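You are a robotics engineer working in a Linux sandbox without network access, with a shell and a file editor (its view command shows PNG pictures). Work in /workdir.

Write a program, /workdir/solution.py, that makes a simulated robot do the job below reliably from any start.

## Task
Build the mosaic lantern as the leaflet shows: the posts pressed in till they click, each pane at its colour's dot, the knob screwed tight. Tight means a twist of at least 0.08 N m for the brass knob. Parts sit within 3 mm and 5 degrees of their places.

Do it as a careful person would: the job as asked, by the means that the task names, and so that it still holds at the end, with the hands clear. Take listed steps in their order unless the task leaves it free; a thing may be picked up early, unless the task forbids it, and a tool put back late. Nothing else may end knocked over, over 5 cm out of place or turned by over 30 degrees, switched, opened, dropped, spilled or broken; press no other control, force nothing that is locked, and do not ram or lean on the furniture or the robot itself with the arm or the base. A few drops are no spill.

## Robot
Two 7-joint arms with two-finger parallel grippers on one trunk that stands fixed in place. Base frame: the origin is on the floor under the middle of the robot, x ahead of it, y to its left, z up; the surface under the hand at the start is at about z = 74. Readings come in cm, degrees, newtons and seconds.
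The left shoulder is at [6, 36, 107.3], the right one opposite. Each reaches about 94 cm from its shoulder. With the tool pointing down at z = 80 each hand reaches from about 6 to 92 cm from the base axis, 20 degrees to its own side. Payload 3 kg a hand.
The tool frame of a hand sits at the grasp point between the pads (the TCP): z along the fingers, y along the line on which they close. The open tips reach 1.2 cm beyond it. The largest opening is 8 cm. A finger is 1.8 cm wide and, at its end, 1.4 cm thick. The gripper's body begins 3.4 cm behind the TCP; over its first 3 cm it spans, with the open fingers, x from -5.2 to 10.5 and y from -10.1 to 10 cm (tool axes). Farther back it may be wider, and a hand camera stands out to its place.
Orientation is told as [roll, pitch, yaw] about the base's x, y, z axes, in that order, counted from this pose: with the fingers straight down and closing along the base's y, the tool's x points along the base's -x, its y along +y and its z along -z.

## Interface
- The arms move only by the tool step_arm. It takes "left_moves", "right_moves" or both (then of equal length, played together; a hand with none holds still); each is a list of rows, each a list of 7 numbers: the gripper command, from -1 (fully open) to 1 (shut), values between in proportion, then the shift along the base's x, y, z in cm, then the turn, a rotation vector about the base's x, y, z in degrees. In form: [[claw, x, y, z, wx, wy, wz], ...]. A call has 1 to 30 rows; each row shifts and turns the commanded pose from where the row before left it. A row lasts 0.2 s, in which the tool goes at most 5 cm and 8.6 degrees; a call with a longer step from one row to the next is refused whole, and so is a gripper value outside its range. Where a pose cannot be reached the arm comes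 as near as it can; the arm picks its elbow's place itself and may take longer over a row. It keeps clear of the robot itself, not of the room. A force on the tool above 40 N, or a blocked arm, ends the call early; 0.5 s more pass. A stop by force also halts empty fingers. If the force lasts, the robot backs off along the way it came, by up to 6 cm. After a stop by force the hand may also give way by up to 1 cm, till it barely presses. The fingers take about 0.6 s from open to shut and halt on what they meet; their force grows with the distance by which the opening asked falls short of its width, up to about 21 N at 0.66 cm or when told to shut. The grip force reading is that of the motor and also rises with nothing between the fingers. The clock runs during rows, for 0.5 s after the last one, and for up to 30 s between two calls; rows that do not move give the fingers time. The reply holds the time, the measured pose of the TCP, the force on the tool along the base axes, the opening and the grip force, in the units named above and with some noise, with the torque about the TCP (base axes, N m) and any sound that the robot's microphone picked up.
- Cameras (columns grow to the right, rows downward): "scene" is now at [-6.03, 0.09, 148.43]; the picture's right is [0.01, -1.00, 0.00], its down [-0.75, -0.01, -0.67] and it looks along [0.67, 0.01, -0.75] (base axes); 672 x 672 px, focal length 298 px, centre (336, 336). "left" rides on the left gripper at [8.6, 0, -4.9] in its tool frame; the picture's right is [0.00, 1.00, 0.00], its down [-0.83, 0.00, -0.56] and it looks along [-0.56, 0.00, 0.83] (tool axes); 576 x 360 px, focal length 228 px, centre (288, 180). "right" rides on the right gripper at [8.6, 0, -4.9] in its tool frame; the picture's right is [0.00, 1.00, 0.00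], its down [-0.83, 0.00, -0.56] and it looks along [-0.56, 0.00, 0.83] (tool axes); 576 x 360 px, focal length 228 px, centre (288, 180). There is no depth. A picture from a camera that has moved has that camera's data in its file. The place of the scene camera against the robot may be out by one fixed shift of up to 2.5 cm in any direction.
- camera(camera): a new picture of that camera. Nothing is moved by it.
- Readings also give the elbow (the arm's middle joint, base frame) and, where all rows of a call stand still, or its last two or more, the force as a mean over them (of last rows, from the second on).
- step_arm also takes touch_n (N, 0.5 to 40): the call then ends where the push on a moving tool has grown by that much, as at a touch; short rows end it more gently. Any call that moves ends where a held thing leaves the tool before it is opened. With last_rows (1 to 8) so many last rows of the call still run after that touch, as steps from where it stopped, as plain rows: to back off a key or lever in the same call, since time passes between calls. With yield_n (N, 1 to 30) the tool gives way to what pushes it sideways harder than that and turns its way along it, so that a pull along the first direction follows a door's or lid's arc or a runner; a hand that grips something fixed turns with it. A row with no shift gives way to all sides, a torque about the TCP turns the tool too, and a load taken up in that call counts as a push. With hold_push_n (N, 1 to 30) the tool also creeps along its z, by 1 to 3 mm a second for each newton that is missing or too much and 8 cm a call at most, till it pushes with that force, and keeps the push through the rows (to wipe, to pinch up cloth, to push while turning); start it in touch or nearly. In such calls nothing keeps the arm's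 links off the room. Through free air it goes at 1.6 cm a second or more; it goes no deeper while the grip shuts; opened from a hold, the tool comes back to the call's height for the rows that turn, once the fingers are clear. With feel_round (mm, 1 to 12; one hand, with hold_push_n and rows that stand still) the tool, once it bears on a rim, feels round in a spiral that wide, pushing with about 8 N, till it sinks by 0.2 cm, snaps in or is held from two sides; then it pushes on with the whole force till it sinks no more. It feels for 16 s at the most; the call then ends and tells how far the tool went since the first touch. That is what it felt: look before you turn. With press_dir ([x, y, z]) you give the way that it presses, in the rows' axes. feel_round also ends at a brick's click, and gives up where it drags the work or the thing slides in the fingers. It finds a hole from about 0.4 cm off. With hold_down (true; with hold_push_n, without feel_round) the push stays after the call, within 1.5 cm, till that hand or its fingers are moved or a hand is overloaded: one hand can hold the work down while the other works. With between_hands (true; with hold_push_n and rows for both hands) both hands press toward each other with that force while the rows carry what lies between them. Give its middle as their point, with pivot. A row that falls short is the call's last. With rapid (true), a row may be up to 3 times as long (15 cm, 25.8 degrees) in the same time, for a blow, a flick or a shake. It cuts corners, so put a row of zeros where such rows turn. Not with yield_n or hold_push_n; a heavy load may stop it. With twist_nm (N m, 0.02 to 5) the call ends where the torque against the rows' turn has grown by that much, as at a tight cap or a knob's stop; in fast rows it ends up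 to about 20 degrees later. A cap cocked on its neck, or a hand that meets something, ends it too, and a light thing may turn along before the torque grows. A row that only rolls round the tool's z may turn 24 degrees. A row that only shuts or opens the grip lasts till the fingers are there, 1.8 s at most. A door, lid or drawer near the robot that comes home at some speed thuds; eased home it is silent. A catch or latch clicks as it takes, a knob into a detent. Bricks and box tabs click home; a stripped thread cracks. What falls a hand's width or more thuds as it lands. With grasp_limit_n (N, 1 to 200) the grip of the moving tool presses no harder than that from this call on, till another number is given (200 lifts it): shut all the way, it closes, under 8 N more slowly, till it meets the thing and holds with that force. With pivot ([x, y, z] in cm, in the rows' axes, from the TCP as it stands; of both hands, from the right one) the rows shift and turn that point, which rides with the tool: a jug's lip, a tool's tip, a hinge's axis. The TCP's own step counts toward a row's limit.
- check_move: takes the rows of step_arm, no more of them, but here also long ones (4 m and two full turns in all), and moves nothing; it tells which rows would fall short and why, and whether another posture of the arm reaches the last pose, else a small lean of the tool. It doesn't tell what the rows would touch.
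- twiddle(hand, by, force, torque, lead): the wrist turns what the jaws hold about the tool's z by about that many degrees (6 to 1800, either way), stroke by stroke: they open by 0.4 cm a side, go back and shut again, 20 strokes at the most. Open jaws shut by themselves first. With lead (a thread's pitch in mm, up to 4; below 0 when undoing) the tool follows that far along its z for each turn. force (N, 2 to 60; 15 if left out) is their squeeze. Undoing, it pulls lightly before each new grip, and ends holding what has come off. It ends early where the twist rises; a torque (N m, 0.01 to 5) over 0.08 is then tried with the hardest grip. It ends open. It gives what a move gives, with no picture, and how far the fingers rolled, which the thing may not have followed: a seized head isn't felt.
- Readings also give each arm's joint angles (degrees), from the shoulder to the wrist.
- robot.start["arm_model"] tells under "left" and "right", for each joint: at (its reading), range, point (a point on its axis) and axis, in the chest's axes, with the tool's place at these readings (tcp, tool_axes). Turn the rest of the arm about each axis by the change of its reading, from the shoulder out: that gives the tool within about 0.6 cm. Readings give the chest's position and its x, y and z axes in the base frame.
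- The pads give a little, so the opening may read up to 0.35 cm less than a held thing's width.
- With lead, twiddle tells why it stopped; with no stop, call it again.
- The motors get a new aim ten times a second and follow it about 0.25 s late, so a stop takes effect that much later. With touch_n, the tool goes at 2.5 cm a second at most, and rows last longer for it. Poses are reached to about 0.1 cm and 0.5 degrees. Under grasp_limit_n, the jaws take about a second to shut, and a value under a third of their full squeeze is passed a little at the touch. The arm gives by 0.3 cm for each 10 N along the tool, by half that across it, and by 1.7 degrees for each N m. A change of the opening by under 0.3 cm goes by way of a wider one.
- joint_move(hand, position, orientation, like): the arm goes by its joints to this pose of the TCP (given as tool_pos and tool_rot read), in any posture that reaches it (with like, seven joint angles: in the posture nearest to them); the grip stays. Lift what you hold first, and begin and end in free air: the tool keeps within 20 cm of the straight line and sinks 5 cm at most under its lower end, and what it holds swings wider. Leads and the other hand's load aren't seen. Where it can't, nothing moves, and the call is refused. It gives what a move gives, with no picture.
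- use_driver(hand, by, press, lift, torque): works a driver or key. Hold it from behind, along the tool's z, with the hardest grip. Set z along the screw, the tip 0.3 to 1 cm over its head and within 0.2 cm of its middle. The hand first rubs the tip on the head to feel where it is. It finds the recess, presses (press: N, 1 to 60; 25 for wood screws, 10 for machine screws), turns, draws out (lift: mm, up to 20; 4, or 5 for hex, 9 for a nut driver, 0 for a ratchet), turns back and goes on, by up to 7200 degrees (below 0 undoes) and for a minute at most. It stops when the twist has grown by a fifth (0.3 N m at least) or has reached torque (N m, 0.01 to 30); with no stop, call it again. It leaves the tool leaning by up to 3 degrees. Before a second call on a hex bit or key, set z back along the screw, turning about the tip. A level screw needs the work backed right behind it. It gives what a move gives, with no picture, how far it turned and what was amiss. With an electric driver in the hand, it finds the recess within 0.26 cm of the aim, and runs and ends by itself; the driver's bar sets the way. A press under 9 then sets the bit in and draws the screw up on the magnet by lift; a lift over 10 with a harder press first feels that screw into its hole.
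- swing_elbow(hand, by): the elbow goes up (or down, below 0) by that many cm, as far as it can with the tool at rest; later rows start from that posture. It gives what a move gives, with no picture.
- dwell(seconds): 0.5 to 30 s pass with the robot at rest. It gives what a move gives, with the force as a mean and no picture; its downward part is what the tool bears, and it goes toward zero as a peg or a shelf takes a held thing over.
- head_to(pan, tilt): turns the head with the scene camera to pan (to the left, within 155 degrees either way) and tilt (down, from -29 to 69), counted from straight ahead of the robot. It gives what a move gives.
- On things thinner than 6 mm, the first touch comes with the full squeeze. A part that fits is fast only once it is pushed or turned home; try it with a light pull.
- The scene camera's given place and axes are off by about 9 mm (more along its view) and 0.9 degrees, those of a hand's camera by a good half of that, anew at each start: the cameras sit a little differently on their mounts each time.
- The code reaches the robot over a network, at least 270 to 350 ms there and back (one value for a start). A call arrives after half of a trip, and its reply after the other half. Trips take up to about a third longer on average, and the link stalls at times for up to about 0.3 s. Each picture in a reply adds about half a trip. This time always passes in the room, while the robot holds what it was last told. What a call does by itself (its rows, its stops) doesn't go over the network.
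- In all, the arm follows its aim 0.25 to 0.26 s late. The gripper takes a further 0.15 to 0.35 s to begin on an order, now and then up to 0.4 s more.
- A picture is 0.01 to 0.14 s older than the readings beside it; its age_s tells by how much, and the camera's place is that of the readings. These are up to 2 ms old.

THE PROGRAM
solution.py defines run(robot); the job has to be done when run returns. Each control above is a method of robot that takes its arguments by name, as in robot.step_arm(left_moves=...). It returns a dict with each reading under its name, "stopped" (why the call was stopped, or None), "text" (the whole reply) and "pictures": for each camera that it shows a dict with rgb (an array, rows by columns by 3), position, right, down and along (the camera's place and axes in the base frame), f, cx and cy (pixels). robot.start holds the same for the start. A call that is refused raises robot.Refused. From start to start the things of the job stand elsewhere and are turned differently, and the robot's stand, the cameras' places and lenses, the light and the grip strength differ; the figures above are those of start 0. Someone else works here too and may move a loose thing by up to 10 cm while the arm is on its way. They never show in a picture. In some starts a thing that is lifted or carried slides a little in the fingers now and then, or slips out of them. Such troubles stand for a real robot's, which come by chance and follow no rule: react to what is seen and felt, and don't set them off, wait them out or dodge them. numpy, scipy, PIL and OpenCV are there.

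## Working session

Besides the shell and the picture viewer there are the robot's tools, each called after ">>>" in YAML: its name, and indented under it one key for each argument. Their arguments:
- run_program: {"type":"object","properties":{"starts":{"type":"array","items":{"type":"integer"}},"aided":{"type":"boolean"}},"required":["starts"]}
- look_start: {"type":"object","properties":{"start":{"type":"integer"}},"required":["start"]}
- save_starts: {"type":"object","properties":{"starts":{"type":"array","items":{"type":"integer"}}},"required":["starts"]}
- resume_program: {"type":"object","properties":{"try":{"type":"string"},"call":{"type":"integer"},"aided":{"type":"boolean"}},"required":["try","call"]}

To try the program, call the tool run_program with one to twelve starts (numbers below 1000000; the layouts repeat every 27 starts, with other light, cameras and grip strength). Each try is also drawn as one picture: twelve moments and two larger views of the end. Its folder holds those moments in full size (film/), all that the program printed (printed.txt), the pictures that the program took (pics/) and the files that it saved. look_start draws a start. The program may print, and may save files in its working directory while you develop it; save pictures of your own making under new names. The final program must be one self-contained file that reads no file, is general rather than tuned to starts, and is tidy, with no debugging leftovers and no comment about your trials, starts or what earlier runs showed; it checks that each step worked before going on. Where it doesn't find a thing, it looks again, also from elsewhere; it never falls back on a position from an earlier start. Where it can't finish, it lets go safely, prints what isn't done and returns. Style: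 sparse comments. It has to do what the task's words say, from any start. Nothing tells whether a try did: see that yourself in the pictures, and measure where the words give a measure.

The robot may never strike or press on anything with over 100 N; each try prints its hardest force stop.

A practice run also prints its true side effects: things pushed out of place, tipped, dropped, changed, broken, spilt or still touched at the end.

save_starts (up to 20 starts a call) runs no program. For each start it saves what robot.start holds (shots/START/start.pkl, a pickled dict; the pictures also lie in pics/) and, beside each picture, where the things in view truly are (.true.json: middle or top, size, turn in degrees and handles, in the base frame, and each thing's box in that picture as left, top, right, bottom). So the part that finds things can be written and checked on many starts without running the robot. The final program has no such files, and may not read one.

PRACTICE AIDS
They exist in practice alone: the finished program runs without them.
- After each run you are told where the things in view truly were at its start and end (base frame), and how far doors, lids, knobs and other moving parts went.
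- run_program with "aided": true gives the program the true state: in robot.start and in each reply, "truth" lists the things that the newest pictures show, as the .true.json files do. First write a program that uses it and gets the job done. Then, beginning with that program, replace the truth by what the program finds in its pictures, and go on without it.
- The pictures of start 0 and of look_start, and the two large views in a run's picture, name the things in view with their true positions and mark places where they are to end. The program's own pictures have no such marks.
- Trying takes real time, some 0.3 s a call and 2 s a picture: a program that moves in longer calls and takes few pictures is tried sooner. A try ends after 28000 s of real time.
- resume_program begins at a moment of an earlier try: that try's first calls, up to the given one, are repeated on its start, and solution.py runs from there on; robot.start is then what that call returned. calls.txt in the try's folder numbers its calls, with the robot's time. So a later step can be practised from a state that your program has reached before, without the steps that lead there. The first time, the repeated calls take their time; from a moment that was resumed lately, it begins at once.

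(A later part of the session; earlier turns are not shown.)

View /workdir/runs/044_start70/film.png

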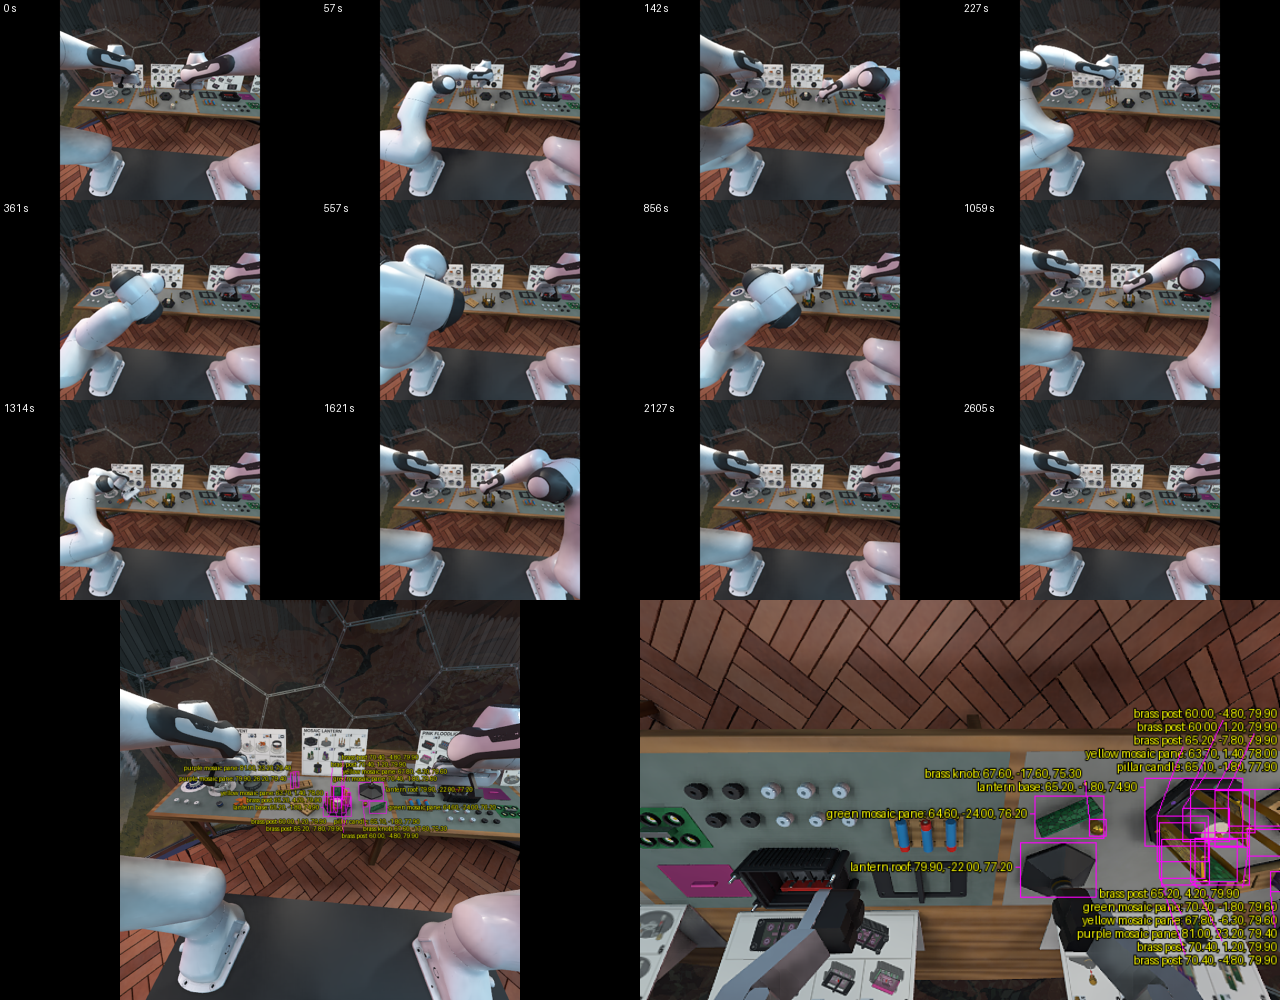

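```bash
cd /workdir; cat src/d_4job.py src/d_3rescue.py
```

```text
# ---------------------------------------------------------------- the job

def passing(points, start, end):
    """How near the level line from start to end comes to the points."""
    line, offsets = (end - start)[:2], points[:, :2] - start[:2]
    along = (offsets @ line / max(line @ line, 1e-9)).clip(0, 1)
    return np.linalg.norm(offsets - along[:, None] * line, axis=1).min()


class Job(Rescue):
    def reachable(self, site, leeway=0):
        return gap(site, self.left.shoulder) < 73 + leeway and gap(site, self.right.shoulder) < 78 + leeway

    def choose_site(self):
        """Where the base must stand for both arms to reach all of it, and whether the knob is in the way."""
        start, knob = self.base.position, self.knob.position
        fixed = [part.surface() for part in (self.holder, self.rack, self.roof)]
        allowed = [min(8.6, passing(points, start, start) - 0.05) for points in fixed]
        best = (np.inf, None, None)
        for site in level_grid(np.arange(61, 78, 0.5), np.arange(-15, 16, 0.5), TABLE).reshape(-1, 3):
            left, right = (gap(site, arm.shoulder) for arm in self.arms)
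            blocked = gap(site, knob) < 14.5 or passing(knob[None], start, site) < 9.8
            cost = max(0, left - 70) + 0.5 * max(0, right - 74) + 0.1 * gap(start, site) + 3 * blocked
            if not self.reachable(site) or cost > best[0]:
                continue
            if all(passing(points, start, site) > room for points, room in zip(fixed, allowed)):
                cost += sum(0.5 * max(0, 10 - passing(points, site, site)) for points in fixed)
                best = min(best, (cost, site, blocked), key=rating)
        if best[1] is None:
            raise Trouble("there is no room for the base within reach")
        return best[1:]

    def draw_base_near(self):
        """Slides the base, by the candle or a post in it, to where both arms reach all of it."""
        handle = min(filter(self.fitted, self.posts), key=lambda post: post.position[0], default=self.candle)
        for _ in range(3):
            site, blocked = self.choose_site()
            if blocked:
                self.put_down(self.take(self.knob, self.knob.pose, self.arms),
                              lambda place: gap(place, site) > 16 and passing(place[None], self.base.position, site) > 11)
            elif gap(site, self.base.position) < 2 and self.reachable(self.base.position, 1):
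                return
            pull = shift(*(site - self.base.position) * (1, 1, 0))
            arm = self.reach_for(handle, pull @ handle.pose, self.arms)
            arm.jaws(0.0)
            start = spot(arm.pose)
            arm.move(pull @ arm.pose, pace=0.5, touch_n=20)
            self.move(self.base, shift(*(spot(arm.pose) - start) * (1, 1, 0)))
            arm.let_go()
            self.inspect(arm, arm.pose)

    def straighten(self):
        """A pane can tip over to one side of its slot; the fingers stand it up again."""
        arm, panes = self.left, [pane for pane in self.panes if self.fitted(pane)]
        for attempt in range(12):
            self.see_panes(self.use(arm), panes)
            pane = max(panes, key=lambda p: lean(p.pose))
            if lean(pane.pose) < (1.8 if attempt < 6 else 2.5):
                return
            self.reach_for(pane, levelled(pane.pose), [arm]).ease_off(0.6, 1.7)
        raise Lost(pane, "keeps leaning")

    def see_panes(self, arm, panes):
        """Measures the lean of the panes in the base, from above."""
        above = (arm.pose if gap(spot(arm.pose), self.base.position) < 8 else arm.home).copy()
        above[:3, 3] = self.base.position + 20 * UP + 1.5 * levelled(above)[:3, 0]
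        around = [shift(*self.base.position) @ turn(z=yaw) @ shift(*-self.base.position) @ above for yaw in (60, -60, 120, -120)]
        for pose in [above] + sorted(around, key=arm.strain)[:3]:
            arm.move(at_height(arm.pose, max(arm.pose[2, 3], above[2, 3])), pose)
            self.see_base(arm.look())
            panes = [pane for pane in panes if not self.see_tipped(pane, arm.view)]
            if not panes:
                return
        raise Lost(panes[0], "does not stand in its slot")

    # ------------------------------------------------------------ one step for each kind of part, which the arm holds

    def fit_candle(self, arm, seat):
        self.insert(arm, seat, 6)
        self.release(arm, seat)
        self.inspect(arm, arm.pose)
        if not self.see(self.candle, [arm.view], (0.2, 0.2, 0, 0, 0, 0)):
            raise Lost(self.candle, "does not stand in its recess")

    def fit_post(self, arm, seat):
        for _ in range(3):
            self.insert(arm, seat, 14)
            if not arm.clicked:
                arm.rise(-1.0, pace=0.15, touch_n=22, rest=0)
            if arm.clicked:
                return self.release(arm, seat)
            arm.rise(3, pace=0.8)
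        raise Trouble("a post does not click")

    def fit_pane(self, arm, seat):
        pane = arm.load
        tool = self.insert(arm, seat, 5) @ shift(y=arm.hold[1, 3])
        arm.settle(at_height(tool, arm.pose[2, 3]), within=0.06, tries=3)
        arm.ease_off(0.7, 1.7)
        pane.pose, pane.carrier = self.base.pose @ seat, self.base

    def fit_roof(self, arm, seat):
        seated = self.insert(arm, seat, 6) @ arm.hold
        self.release(arm, inverse(self.base.pose) @ seated)
        for view in arm.views_from([shift(z=7) @ arm.pose @ turn(z=yaw) for yaw in (0, 30)]):
            self.roof.pose = seated
            if self.see(self.roof, [view], (0.5, 0.5, 1.0, 3, 3, 3)):
                error = inverse(seated) @ self.roof.pose
                if np.linalg.norm(spot(error)) < 0.4 and lean(error) < 2.5:
                    return
        raise Lost(self.roof, "does not sit on the posts")

    def set_on_stud(self, arm):
        """Lowers the knob onto the roof's stud and starts the thread."""
        over = shift(z=6) @ self.plan_release(arm, self.roof.pose @ STUD)
        for view in self.use(arm).views_from(over @ turn(z=yaw) for yaw in (0, 30, -30, 0)):
            if self.see_held(arm, view) and self.see(self.roof, [view], (1.0, 1.0, 0, 0, 0, 3)):
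                near = shift(z=0.8) @ self.plan_release(arm, levelled(self.roof.pose) @ STUD)
                if arm.move(near, pace=0.5, touch_n=6):
                    arm.settle(near, spot(arm.hold))
                    arm.rise(-1.3, pace=0.12, touch_n=4)
                    arm.load = None
                    return
        raise Trouble("the knob cannot be set on the roof's stud")

    def tighten(self, arm, least):
        """Screws the knob down; False if it is tight too early, or never, as when it has not taken the thread well."""
        slid = arm.above(self.roof.pose @ STUD) - GRASPS["knob"][0]
        if slid > 0.3:  # a first stroke makes it stay on the stud while the fingers take a deeper hold
            least -= arm.screw(160)
            arm.rise(-slid, pace=0.3, touch_n=6)
        if arm.screw(1.6 * THREAD) < least or "torque" not in arm.stopped:
            return False
        self.knob.pose, self.knob.carrier = levelled(self.roof.pose) @ CAP, self.base
        arm.get_clear()
        return True

    def fit_knob(self, arm, _):
        if lean(arm.hold) < 177:  # the wrist can only turn a knob that is held straight
            return self.put_down(arm)
        for least in (0.8 * THREAD, 0.5 * THREAD):
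            self.set_on_stud(arm)
            if self.tighten(arm, least):
                return
            arm.screw(-1.4 * THREAD)
            self.knob.pose = levelled(self.roof.pose) @ STUD
            if not (arm.grip(self.knob, self.knob.pose, GRASPS["knob"][1]) and self.draw_out(arm)):
                raise Lost(self.knob, "is not screwed tight")
        raise Trouble("the knob does not take the thread")

    def release(self, arm, seat):
        part = arm.load
        arm.let_go()
        part.pose, part.carrier = self.base.pose @ seat, self.base

    # ------------------------------------------------------------ the order of the steps

    def waiting(self):
        return [part for part in (self.candle, *self.posts, *self.panes, self.roof, self.knob) if not self.fitted(part)]

    def next_part(self):
        """The leaflet's order; a fallen part comes first, unless others must be taken out of the way."""
        def rank(part):
            stuck = part.fallen and not self.plan_rescue(part)
            colour = PANE_ORDER.index(part.colour) if part.colour else 0
            return stuck, colour, part.carrier is not None, gap(part.position, self.left.shoulder)

        return min((part for part in self.waiting() if part.kind == self.waiting()[0].kind), key=rank)

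    def step(self):
        for arm in self.arms:
            if arm.load:
                self.put_down(arm)
        for part in self.parts:
            if part.fallen:
                self.locate(part)
        in_sight = gap(self.roof.position, self.base.position) > 10 and not any(part.fallen for part in self.parts)
        if in_sight and any(map(self.fitted, self.panes)):
            self.straighten()
        settled = any(map(self.fitted, self.posts)) and self.reachable(self.base.position, 1)
        if in_sight and self.fitted(self.candle) and not settled:
            self.draw_base_near()
        part = self.next_part()
        if part is self.knob and not part.fallen and np.linalg.norm(spot(part.pose - self.roof.pose @ CAP)) < 0.9:
            return self.tighten(self.reach_for(part, part.pose, self.arms), 0)
        arm = self.rescue(part) if part.fallen else self.take(part, self.target(part), [self.left] if part.origin else self.arms)
        if arm:
            getattr(self, "fit_" + part.kind)(arm, self.seat_for(part))

    def build(self):
        """Goes on after a trouble with whatever is then to be done, as long as that gets anywhere."""
        idle, fewest = 0, len(self.waiting())
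        while self.waiting() and idle < 10:
            try:
                if not self.mat:
                    self.survey()
                self.step()
            except Trouble as trouble:
                print("Trouble:", trouble)
                if isinstance(trouble, Hopeless):
                    return
                if isinstance(trouble, Lost) and trouble.part.kind in GRASPS:
                    trouble.part.fallen, trouble.part.carrier = True, None
            idle = idle + 1 if len(self.waiting()) >= fewest else 0
            fewest = min(fewest, len(self.waiting()))

    def finish(self):
        for arm in self.arms:
            with contextlib.suppress(Trouble):
                if arm.load:
                    self.put_down(arm)
        for arm in self.arms:
            with contextlib.suppress(Trouble):
                arm.get_clear()
                arm.travel(arm.home)


def run(robot):
    job = Job(robot)
    job.build()
    job.finish()
    if job.waiting():
        print("Not fitted:", ", ".join(map(str, job.waiting())))
    else:
        print("The lantern is built.")


# ---------------------------------------------------------------- parts that have fallen

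# Heights along a fallen part at which it may be gripped.
CATCH_HEIGHTS = {"candle": (3.5, 4.2, 2.5), "post": (2, 3.5, 5, 6.5, 8, 9.3), "pane": (2, 1, 3.5, 5, 6.5, 8.4, 9.3),
                 "roof": (4.9,), "knob": (1.6,)}
PANE_BREADTH = 4.3


class Rescue(Hands):
    def circle(self, part, centre):
        """Four close views round a place."""
        arm = self.use(min(self.arms, key=lambda a: gap(a.shoulder, centre)))
        room = 3.5 + {"roof": 5.5, "knob": 1.5}.get(part.kind, 0)  # it may have come to rest on top of the lantern
        height = max([TABLE + 16] + [other.surface()[:, 2].max() + room for other in self.others(part)])
        arm.get_clear()
        return [arm.look_at(np.r_[centre[:2], height], roll, 0, 2.5) for roll in (70, 10, -50, -115)]

    def locate(self, part):
        """Finds a fallen part, however it has come to rest."""
        wide = []
        for lookout, needed in zip(itertools.cycle(LOOKOUTS), (0.5, 0.47, 0.44, 0.41, 0.38, 0.35)):
            centre = part.middle
            close = self.circle(part, centre)
            for carrier in (self.holder, self.rack):
                if gap(carrier.position, centre) < 18:
                    self.see(carrier, close)
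            if self.search_fallen(part, close + wide[-2:]) < needed:
                wide += self.overview(lookout)
                self.search_fallen(part, wide[-6:])
            elif gap(part.middle, centre) < 6:
                part.fallen = not part.carrier if part.origin else lean(part.pose) > 0.5
                return
            part.carrier = None
        raise Hopeless(f"the {part} is nowhere on the mat")

    def purposes(self, arm, part, spin, angle, height, handing):
        """What can follow on such a grip of a fallen part, with what that costs."""
        if not part.origin:
            yield 0.15 * max(0, -55 - angle, angle - 35) + abs(height - GRASPS[part.kind][0]), "put down"
            return
        if 80 <= angle <= 100 and height <= 3.5:
            yield 2 + 0.1 * abs(angle - 90) + abs(height - 2) + handing[arm], "hand over"
        if -10 <= angle <= 30 and height >= 8 and (part.kind == "post" or spin % 180 == 0):
            yield 0.5 * (height - 8) + self.strain_at(arm, part, self.target(part), tool_at(height * UP, spin, angle)), "keep"
        yield 12 + 0.05 * abs(abs(angle) - 90) + 0.1 * abs(height - 5), "put down"

    def plan_rescue(self, part):
        """The best way to grip a fallen part, and nothing else, from above; None if there is none."""
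        spins, handing, options = range(0, 360, 90 if part.kind == "pane" else 15), self.handing_costs(part), []
        near = self.obstacles(part)
        near = near[np.linalg.norm(near - part.middle, axis=1) < 7]
        for pose, spin, angle in itertools.product(part.ways_up(), spins, range(-180, 180, 10)):
            slant = 180 - lean(pose @ tool_at((0, 0, 0), spin, angle))
            opening = 1.4 + (PANE_BREADTH if part.kind == "pane" and spin % 180 else GRASPS[part.kind][1])
            for arm, height in itertools.product(self.arms, CATCH_HEIGHTS[part.kind] if slant < 42 else ()):
                centred = pose @ tool_at(height * UP, spin, angle)
                cost, purpose = min(self.purposes(arm, part, spin, angle, height, handing))
                cost += max(map(arm.strain, (centred, at_height(centred @ shift(z=-9), TRAVEL))))
                cost += 0.04 * slant + 3 * abs(centred[2, 1])
                for aside, back in itertools.product((0, -0.55, 0.55), (0, 0.4, 0.83, 1.13)) if cost < np.inf else ():
                    tool = centred @ shift(aside, 0, -back)
                    caught = (np.abs(apply(inverse(tool), near)) < (1.0, opening / 2, 1.1)).all(axis=1).any()
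                    if not caught and hand_corners(tool, opening, slice(2))[:, 2].min() > TABLE + 0.1:
                        options.append(Option(cost + 2 * abs(aside) + 1.5 * back, arm, tool, opening, (purpose, pose)))
        return cheapest(options, self.obstacles())

    def drag_ways(self, part):
        """Shifts, best first, that slide a lying part to where it can be gripped, without running it into anything."""
        pose, flat = part.pose, part.at(squared(part)[1])
        flat.pose = shift(z=TABLE - flat.lowest) @ flat.pose
        cost, core, ranked = self.place_costs(part, 0.5), apply(pose, CORES[part.kind]), []
        standing = cKDTree(self.obstacles(part)[:, :2])
        for yaw, length in itertools.product(range(0, 360, 10 if part.kind == "pane" else 180), range(3, 24, 2)):
            way = length * direction(heading(pose[:3, 2]) + yaw)
            rubbing = [(0.6 - standing.query((core + step * unit(way))[:, :2])[0]).clip(0).sum() for step in range(length + 1)]
            ranked.append((cost(shift(*way) @ flat.pose) + 0.15 * length + 4 * np.diff(rubbing).clip(0).sum(), way))
        checked = []
        for rank, way in sorted(ranked, key=rating)[:12]:
            part.pose = shift(*way) @ flat.pose
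            if rank < np.inf:
                checked.append((rank + 15 * (not self.plan_rescue(part)), way))
        part.pose = pose
        return [way for _, way in sorted(checked, key=rating)]

    def plan_drag(self, part):
        surface, obstacles, options = part.surface(), self.obstacles(part), []
        for aside, along in itertools.product((0, -1.2, 1.2) if part.kind == "pane" else (0,), (0.5, 0.3, 0.7, 0.15, 0.85)):
            point = apply(part.pose, (aside, 0, along * part.height))
            point[2] = surface[np.linalg.norm(surface[:, :2] - point[:2], axis=1) < 1.2, 2].max()
            for arm, yaw, tilt in itertools.product(self.arms, ANY_SPIN, (0, 15, -20)):
                tool = tool_at(point, yaw, tilt) @ shift(z=-1.2 - 0.015 * abs(tilt))
                options.append(Option(arm.strain(tool) + abs(aside) + 4 * abs(along - 0.5) + 0.05 * abs(tilt), arm, tool, 0))
        for way in self.drag_ways(part) if lean(part.pose) > 55 else ():
            reachable = [option for option in options if option.arm.strain(shift(*way) @ option.tool) < np.inf]
            plan = cheapest(reachable, np.concatenate([obstacles - share * way for share in np.linspace(0, 1, 6)]))
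            if plan:
                return plan.arm, plan.tool, way
        raise Trouble(f"no hand can get at the fallen {part}")

    def drag(self, part):
        """Where the hand has no room to grip a lying part, the shut fingertips press on it and slide it out."""
        arm, tool, way = self.plan_drag(part)
        self.use(arm).get_clear()
        arm.opening = 0.0
        arm.travel(shift(z=6) @ tool)
        if arm.move(shift(z=0.4) @ tool, pace=0.4, touch_n=5):
            arm.play([[0] * 6] * 8, hold_push_n=4, press_dir=[0, 0, -1])
            arm.move(shift(*way) @ arm.pose, pace=0.6, hold_push_n=4, press_dir=[0, 0, -1])
            part.pose = shift(*way) @ part.pose
        arm.rise(3, pace=1, rest=0)

    def rescue(self, part):
        """Picks a fallen part up; gives the arm that holds it ready for its seat, or None if it has only been moved."""
        plan = self.plan_rescue(part)
        if not plan:
            return self.drag(part)
        _, arm, tool, opening, (purpose, pose) = plan
        self.use(arm).get_clear()
        arm.opening = opening
        arm.travel(tool @ shift(z=-9))
        if arm.is_at(tool @ shift(z=-9)) and arm.move(tool @ shift(z=-2.5), pace=0.5, touch_n=6):
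            arm.settle(tool @ shift(z=-2.5), within=0.1)
            if arm.move(tool, pace=0.25, touch_n=5):
                arm.settle(tool, within=0.15, depth=0.06, tries=4)
        if not (arm.is_at(tool) and arm.grip(part, pose, opening - 1.4) and self.draw_out(arm)):
            arm.move(tool @ shift(z=-9), pace=1.5)
            raise Lost(part, "cannot be gripped")
        arm.rise(7, pace=1.2, rest=0)
        if purpose == "put down":
            return self.put_down(arm)
        self.show_load(arm)
        return self.hand_over(arm) if purpose == "hand over" else arm

    def hand_over(self, giver):
        """The other hand takes, from above, what this one holds up by its foot."""
        part, taker = giver.load, self.other(giver)
        giver.move(righting(part.pose[:3, 2], spot(giver.pose)) @ giver.pose)
        if part.kind == "post":  # with the two grips at right angles, each sets the post straight in one direction
            part.pose = shift(*part.position) @ turn(z=heading(giver.pose[:3, 1]))
        tool = self.plan_grasp(part, self.target(part), [taker], giver)[1]
        taker.opening = GRASPS[part.kind][2]
        taker.move(at_height(taker.pose, tool[2, 3] + 7), shift(z=7) @ tool, pace=3, rest=1)
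        if not (self.close_in(taker, part, tool) and taker.grip(part, levelled(part.pose), GRASPS[part.kind][1])):
            taker.rise(7, pace=1)
            raise Trouble(f"the {part} cannot be handed over")
        giver.let_go(2)
        giver.withdraw(14)
        return taker
```

```bash
cd /workdir; cat src/d_2hands.py
```

```text
# ---------------------------------------------------------------- looking, taking and putting

# How far above its seat a part first meets the rim of what takes it.
ENTRY = {"candle": 1.2, "post": 1.1, "pane": 1.2, "roof": 0.9}
# A pull above this means that something else has come up with the part.
HEAVY = {"post": 1.1, "pane": 0.85, "knob": 1.4}
# Places (x, y to the hand's own side, height, yaw to the middle) from which the hands look over the table.
LOOKOUTS = ((58, 19, 30, 0), (63, 27, 33, 35), (53, 15, 26, -15))
# Roll, tilt, height and setback of the tool for the views of the base that calibrate a camera.
CALIBRATION_POSES = ((65, 18, 21, 12), (65, 0, 15, 0), (0, 0, 14.5, 1), (0, 22, 22, 14), (-55, 0, 21, 2), (-110, 0, 15, 0))
TILTS = (0, 5, 10, 15, 20, 25)
NUDGES = ((0, 0), (0, 0.12), (0, -0.12), (0.17, 0), (-0.17, 0))
WIGGLE = [[0, 0, 0, 0, 0, yaw] for yaw in (1.5, 0, -3, 0, 2.2, 0, -0.7, 0)]
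# Points under the hand's body and camera, in the tool's frame.
SHADOW = np.array([(0, y, 0) for y in range(-8, 9, 2)] + [(x, 0, 0) for x in (-3, 3, 6, 9)])

Option = collections.namedtuple("Option", "cost arm tool opening purpose", defaults=[None])


def cheapest(options, obstacles):
    """The best option once the room round the hand is counted, also on its way in and out; None if none has room."""
    best = None
    for option in sorted(options, key=lambda option: option.cost):
        if option.cost >= (best.cost if best else np.inf):
            break
        room = np.inf
        for tool in [option.tool] + [way for by in (3, 6, 9) for way in (shift(z=by) @ option.tool, option.tool @ shift(z=-by))]:
            room = min(room, hand_clearance(tool, option.opening, obstacles))
            cost = option.cost + 2 * max(0, 1.2 - room)
            if room < 0.1 or best and cost >= best.cost:
                break
        else:
            best = option._replace(cost=cost)
    return best


class Hands(Scene):
    def __init__(self, robot):
        super().__init__()
        self.left, self.right = self.arms = Arm(robot, "left"), Arm(robot, "right")

    def other(self, arm):
        return self.right if arm is self.left else self.left

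    def use(self, arm):
        """Takes the other arm out of this one's way."""
        idle = self.other(arm)
        if gap(spot(idle.pose), spot(idle.home)) > 3:
            idle.travel(idle.home)
        return arm

    # ------------------------------------------------------------ looking

    def overview(self, lookout):
        x, y, height, yaw = lookout
        views = []
        for arm in sorted(self.arms, key=lambda a: a.side * a.pose[1, 3]):
            arm.get_clear()
            arm.travel(tool_at([x, y * arm.side, TABLE + height], -yaw * arm.side))
            views.append(arm.look())
        return views

    def survey(self):
        """Finds the base, checks both cameras on its dots and then finds the rest."""
        self.forget()
        for lookout in LOOKOUTS:
            views = self.overview(lookout)
            self.base.pose, self.colours = search_base(views, WORK_AREA)
            if self.calibrate():
                break
        else:
            raise Trouble("the base cannot be found")
        for part in (self.holder, self.rack, self.roof, self.candle, self.knob):
            if not self.search(part, views):
                views = views + self.find(part)
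        self.sort_panes(views)
        self.mark_mat(views)

    def calibrate(self):
        centre, sightings = self.base.position, []
        for arm in (self.right, self.left):
            self.use(arm).lens.offset, missed = np.eye(4), 0
            for roll, tilt, height, back in CALIBRATION_POSES:
                view = arm.look_at(centre + height * UP, roll, tilt, back)
                sightings.append((view, self.dots_near(view, 2.5)[1]))
                missed += len(sightings[-1][1]) < 3
                if missed > 2:
                    return False
        sightings = [(view, seen) for view, seen in sightings if len(seen) > 1]
        self.base.pose, error = fit_lenses([arm.lens for arm in self.arms], sightings, self.base.pose)
        return error < 0.5

    def find(self, part):
        """Looks the table over, from more and more places, for a standing part that is not where it was thought to be."""
        views = []
        for lookout in LOOKOUTS:
            views += self.overview(lookout)
            if self.search(part, views):
                return views
        raise Lost(part, "cannot be found")

    def viewpoints(self, arm, tool, for_load):
        """Poses turned like this one, best first, that show the base's dots and the load's foot against the mat."""
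        rims = apply(self.base.pose, (DOTS[:, None] + rings((0.5, 0), sides=4)).reshape(-1, 3))
        standing, ranked = self.others(self.base, arm.load), []
        for back, aside in itertools.product((-6, -2, 2, 6, 10), (-12, -8, -4, 0, 4, 8, 12)):
            pose = tool.copy()
            pose[:3, 3] = self.base.position + back * tool[:3, 0] - 20 * tool[:3, 2] + aside * tool[:3, 1]
            pose = at_height(pose, TRAVEL + 0.5)
            if arm.strain(pose) == np.inf or self.other(arm).side * pose[1, 3] > 18:
                continue
            view, load = arm.view.imagined(pose), [arm.load.at(pose @ arm.hold)] if arm.load else []
            merit = min(4, view.sees(rims, standing + load).reshape(6, 4).all(axis=1).sum())
            merit -= 3 * (merit < 2) + 0.06 * gap(spot(pose), spot(tool)) + 0.3 * arm.strain(pose)
            if for_load and arm.load.kind != "roof":
                foot = load[0].position + SHAPES[arm.load.kind][0][:, 0].max() * levelled(pose)[:3, 0]
                rays = foot + rings(*((0.7, z) for z in (1, 0, -1, -2, -3)), sides=4) - spot(view.camera)
                behind = spot(view.camera) + rays * (TABLE - view.camera[2, 3]) / rays[:, 2:]
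                clear = view.sees(behind, standing) & (np.abs(behind[:, 0] - 70) < 16) & (np.abs(behind[:, 1]) < 30)
                merit += 8 * clear.mean() + 3 * clear.all()
            ranked.append((merit, pose))
        return [pose for _, pose in sorted(ranked, key=lambda item: -item[0])[:5:2]]

    def show_load(self, arm):
        """Holds the load upright for the other hand's camera, which measures how it sits in the fingers."""
        part, looker = arm.load, self.other(arm)
        tilt = np.degrees(np.arctan2(-arm.hold[0, 2], -arm.hold[2, 2]))
        self.use(arm).rise(max(0, TABLE + 27 - arm.pose[2, 3]), pace=2.5, rest=0)
        arm.travel(tool_at((60, 6 * arm.side, TABLE + 27), -100 * arm.side, tilt))
        looker.get_clear()
        views = list(looker.views_from(tool_at(part.middle + 8 * UP - 15 * direction(yaw), yaw, 15)
                                       for yaw in arm.side * np.array([42, 80, 118])))
        for spans in ((2.5, 0.2, 2.5, 0, 16, 0), (0.6, 0.2, 0.6, 1.5, 4, 1.5)):
            part.pose = refine(views, [part], self.others(part), arm.pose, spans) @ part.pose
        if match(views, [part], self.others(part)) < 0.3:
            raise Trouble(f"the {part} cannot be seen in the fingers")
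        arm.hold = inverse(arm.pose) @ part.pose

    def inspect(self, arm, tool):
        """Measures how the load, if any, sits in the fingers, and where the base stands."""
        if arm.load:
            if not any(self.see_held(arm, view) for view in self.use(arm).views_from(self.viewpoints(arm, tool, True))):
                self.show_load(arm)
            elif self.stands_still(self.base, arm.view) if arm.load is self.roof else self.see_base(arm.view):
                return
        looker = self.other(arm) if arm.load is self.roof else arm
        for _ in range(2):
            poses = self.viewpoints(self.use(looker), tool if looker is arm else looker.home, False)
            if any(self.see_base(view) for view in looker.views_from(poses)):
                self.use(arm)
                return
            self.find(self.base)
        raise Trouble("the base cannot be measured")

    # ------------------------------------------------------------ choosing how to hold

    def seat_for(self, part):
        """The part's seat in the base: of several, the free one farthest from the left arm."""
        if not part.origin:
            return {"candle": RECESS, "roof": EAVES, "knob": EAVES @ STUD}[part.kind]
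        seats = HOLES if part.kind == "post" else [slot for slot, dot in zip(SLOTS, self.colours) if dot == part.colour]
        taken = [other.position for other in self.group(self.base)]
        free = [seat for seat in seats if all(gap(spot(self.base.pose @ seat), place) > 1.5 for place in taken)]
        return max(free, key=lambda seat: gap(spot(self.base.pose @ seat), self.left.shoulder))

    def target(self, part):
        return self.base.pose @ self.seat_for(part)

    def spins(self, part, pose):
        return [pose @ turn(z=spin) for spin in SPINS.get(part.kind, ANY_SPIN)]

    def strain_at(self, arm, part, target, grip):
        return min(arm.strain(pose @ grip) for pose in self.spins(part, target))

    def handing_costs(self, part):
        """For each arm, how hard it is for the other one to fit a post or pane that it hands over."""
        grips = {tilt: tool_at(GRASPS[part.kind][0] * UP, 0, tilt) for tilt in TILTS}
        return {arm: min(self.strain_at(self.other(arm), part, self.target(part), grip) + 0.08 * tilt
                         for tilt, grip in grips.items()) if part.origin else 0 for arm in self.arms}

    def plan_grasp(self, part, target, arms, giver=None):
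        """The arm and tool pose that take the standing part so that it can be set at the target."""
        height, _, opening = GRASPS[part.kind]
        place, options = levelled(part.pose), []
        for arm, tilt in itertools.product(arms, TILTS):
            for yaw in SPINS["pane"] if giver or part.kind == "pane" else ANY_SPIN:
                grip = tool_at(height * UP, yaw, tilt)
                cost = arm.strain(place @ grip) + (1.5 if part is self.knob else 0.08) * tilt + (arm is self.left)
                if cost < np.inf:
                    options.append(Option(cost + self.strain_at(arm, part, target, grip), arm, place @ grip, opening))
        best = cheapest(options, np.concatenate([self.obstacles(part)] + ([giver.surface()] if giver else [])))
        if not best:
            raise (Trouble(f"the {part} cannot be handed over") if giver else Lost(part, "cannot be got at"))
        return best.arm, best.tool

    def plan_release(self, arm, target):
        """The tool pose that best sets the load at the target, or at a pose that looks the same."""
        tools = [pose @ inverse(arm.hold) for pose in self.spins(arm.load, target)]
        best = cheapest([Option(arm.strain(tool) + 0.002 * np.linalg.norm(turn_between(arm.pose, tool)), arm, tool, arm.width + 1.2)
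                         for tool in tools], self.obstacles(arm.load))
        if not best:
            raise Trouble(f"the {arm.load} cannot be brought to its place")
        return best.tool

    # ------------------------------------------------------------ taking

    def close_in(self, arm, part, tool):
        """Lowers the open fingers round a standing part; False if they meet something."""
        leaning = apply(part.pose, part.height * UP) - part.position - part.height * UP
        arm.move(shift(*leaning + (part.height - GRASPS[part.kind][0] + 1.8) * UP) @ tool, rest=0)
        if not arm.move(tool, pace=0.5, touch_n=8, rest=1):
            return False
        arm.settle(tool, within=0.08, tries=3)
        return True

    def reach_for(self, part, target, arms):
        """Brings open fingers round a standing part, after a close look at it."""
        height, _, opening = GRASPS[part.kind]
        misses = 0
        for _ in range(5):
            arm, tool = self.plan_grasp(part, target, arms)
            poses = [shift(z=part.height - height + 5) @ tool]
            if part.kind == "pane" and not self.fitted(part):  # seen edge-on, a pane hardly shows where its ends are
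                poses.insert(0, min((poses[0] @ shift(y=aside) for aside in (-5, 5)), key=arm.strain))
            self.use(arm).travel(at_height(poses[0], max(TRAVEL, poses[0][2, 3])), rest=0)
            arm.opening, expected, views = opening, part.position, []
            for pose in poses:
                arm.move(pose, pace=3)
                views.append(arm.look())
            if not (self.fitted(part) or self.see(part, views)):
                misses += 1
                if misses > 2:
                    break
                self.find(part.carrier or part)
            elif gap(expected, part.position) < 1.5 and self.close_in(arm, part, self.plan_grasp(part, target, [arm])[1]):
                return arm
        raise Lost(part, "is not where it was seen")

    def draw_out(self, arm):
        """Lifts the load; False, with it put back, if what it stood in comes along."""
        part, pose = arm.load, arm.load.pose
        if part.kind == "pane" and part.upright:
            arm.play(WIGGLE)  # gripped slightly askew, a pane binds in its slot
        carrier, part.carrier = part.carrier, None
        arm.rise(2.5, pace=0.8, rest=0)
        if part.kind in HEAVY and all(arm.weigh() > HEAVY[part.kind] for _ in range(2)):
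            arm.rise(-2.6, pace=0.4, touch_n=5)
            arm.let_go()
            part.pose, part.carrier = pose, carrier
        return arm.load is part

    def take(self, part, target, arms):
        for _ in range(4):
            arm = self.reach_for(part, target, arms)
            if arm.grip(part, levelled(part.pose), GRASPS[part.kind][1]) and self.draw_out(arm):
                return arm
        raise Lost(part, "cannot be gripped")

    # ------------------------------------------------------------ putting

    def enter(self, arm, tool, force):
        """Lowers the load's foot past the rim and presses it home; False if it bears on something first."""
        entry, foot = ENTRY[arm.load.kind], spot(arm.hold)
        if arm.above(tool) > entry + 3:
            over = shift(z=11.3 if arm.load.kind == "pane" else entry + 4) @ tool
            arm.move(at_height(tool, arm.pose[2, 3]), over, pace=3, rest=1)
            arm.settle(over, foot, within=0.12, tries=2)
        near = shift(z=entry + 0.4) @ tool
        if not arm.move(near, pace=0.5, touch_n=6, rest=1) or arm.clicked:
            return arm.clicked
        arm.settle(near, foot)
        for _ in range(3):
            arm.rise(-arm.above(tool) - 0.03 * force - 0.5, pace=0.15, touch_n=force, rest=0)
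            if arm.clicked or not 0.25 < arm.above(tool) < entry - 0.15:
                break
        return arm.clicked or arm.above(tool) < entry / 2

    def insert(self, arm, seat, force):
        """Sets the load into its seat in the base."""
        part = arm.load
        for attempt, spread in enumerate((1, 2, 1, 3)):
            if attempt == 2:
                self.show_load(arm)
            self.inspect(arm, self.plan_release(arm, self.base.pose @ seat))
            tool = self.plan_release(arm, self.base.pose @ seat)
            for nudge in spread * np.array(NUDGES):
                if self.enter(arm, shift(*tool[:3, :2] @ nudge * (1, 1, 0)) @ tool, force):
                    return tool
                if arm.above(tool) > ENTRY[part.kind] + 0.7:
                    break
                arm.rise(0.6)
            arm.rise(2, pace=0.8, rest=0)
        raise Trouble(f"the {part} does not go in")

    def resting(self, arm):
        """The tool, over the origin, that lays a post or pane down or stands anything else up as well as it can."""
        ranked = []
        for tilt in range(-65, 41, 5):
            tool = tool_at((0, 0, 0), 0, tilt)
            load = arm.load.at(tool @ arm.hold)
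            lowest = min(load.lowest, hand_corners(tool, arm.width, slice(2))[:, 2].min(),
                         hand_corners(tool, arm.width, slice(2, None))[:, 2].min() - 0.6)
            askew = abs(lean(load.pose) - 90 * (arm.load.origin is not None))
            ranked.append((askew + 30 * (load.lowest - lowest), shift(z=-lowest) @ tool))
        return min(ranked, key=rating)[1]

    def place_costs(self, part, least_room):
        """A function that tells how ill a pose on the mat suits the part, which is to be taken up from there."""
        obstacles, handing = self.obstacles(part), self.handing_costs(part)
        low, tall = (cKDTree(obstacles[obstacles[:, 2] > TABLE + z, :2]) for z in (0, 4))

        def taking(pose):
            tool = tool_at(apply(pose, 2 * UP), heading(pose[:3, 2]) if lean(pose) > 45 else 0)
            headroom = tall.query(apply(tool, SHADOW)[:, :2])[0].min()
            return 4 * max(0, 4.5 - headroom) + min(12, *(arm.strain(tool) + handing[arm] for arm in self.arms))

        def cost(pose):
            points = apply(pose, CORES[part.kind])[:, :2]
            room = low.query(points)[0].min() if self.on_mat(points, 2) else 0
            if room < least_room:
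                return np.inf
            brink = 4 * (not self.on_mat(points)) + 0.4 * max(0, self.mat[0][0] + 7 - points[:, 0].min())
            return max(0, 4 - room) + brink + min(map(taking, part.at(pose).ways_up()))

        return cost

    def put_down(self, arm, allowed=lambda place: True):
        """Sets the load on a free patch of the mat."""
        part, rest, cost, options = arm.load, self.resting(arm), self.place_costs(arm.load, 1.5), []
        places = level_grid(*(np.arange(low + 1, high, 2) for low, high in zip(*self.mat)), TABLE).reshape(-1, 3)
        for place, yaw in itertools.product(filter(allowed, places), range(0, 360, 30)):
            tool = shift(*place) @ turn(z=yaw) @ rest
            strain = arm.strain(tool) + 0.03 * gap(place, spot(arm.pose))
            if strain < np.inf:
                options.append(Option(strain + cost(tool @ arm.hold), arm, tool, arm.width + 1.2))
        while True:
            best = cheapest(options, self.obstacles(part))
            if not best:
                raise Trouble(f"there is no room to put the {part} down")
            self.use(arm).travel(shift(z=4) @ best.tool)
            if arm.is_at(shift(z=4) @ best.tool):
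                break
            options = [option for option in options if gap(spot(option.tool), spot(best.tool)) > 8]
        if arm.move(shift(z=1) @ best.tool, pace=0.3, touch_n=5):
            arm.move(shift(z=0.15) @ best.tool, pace=0.1, touch_n=5)
        arm.let_go()
        part.fallen = part.origin is not None or lean(part.pose) > 3
        part.pose = squared(part)[1]
        arm.withdraw(5)
```

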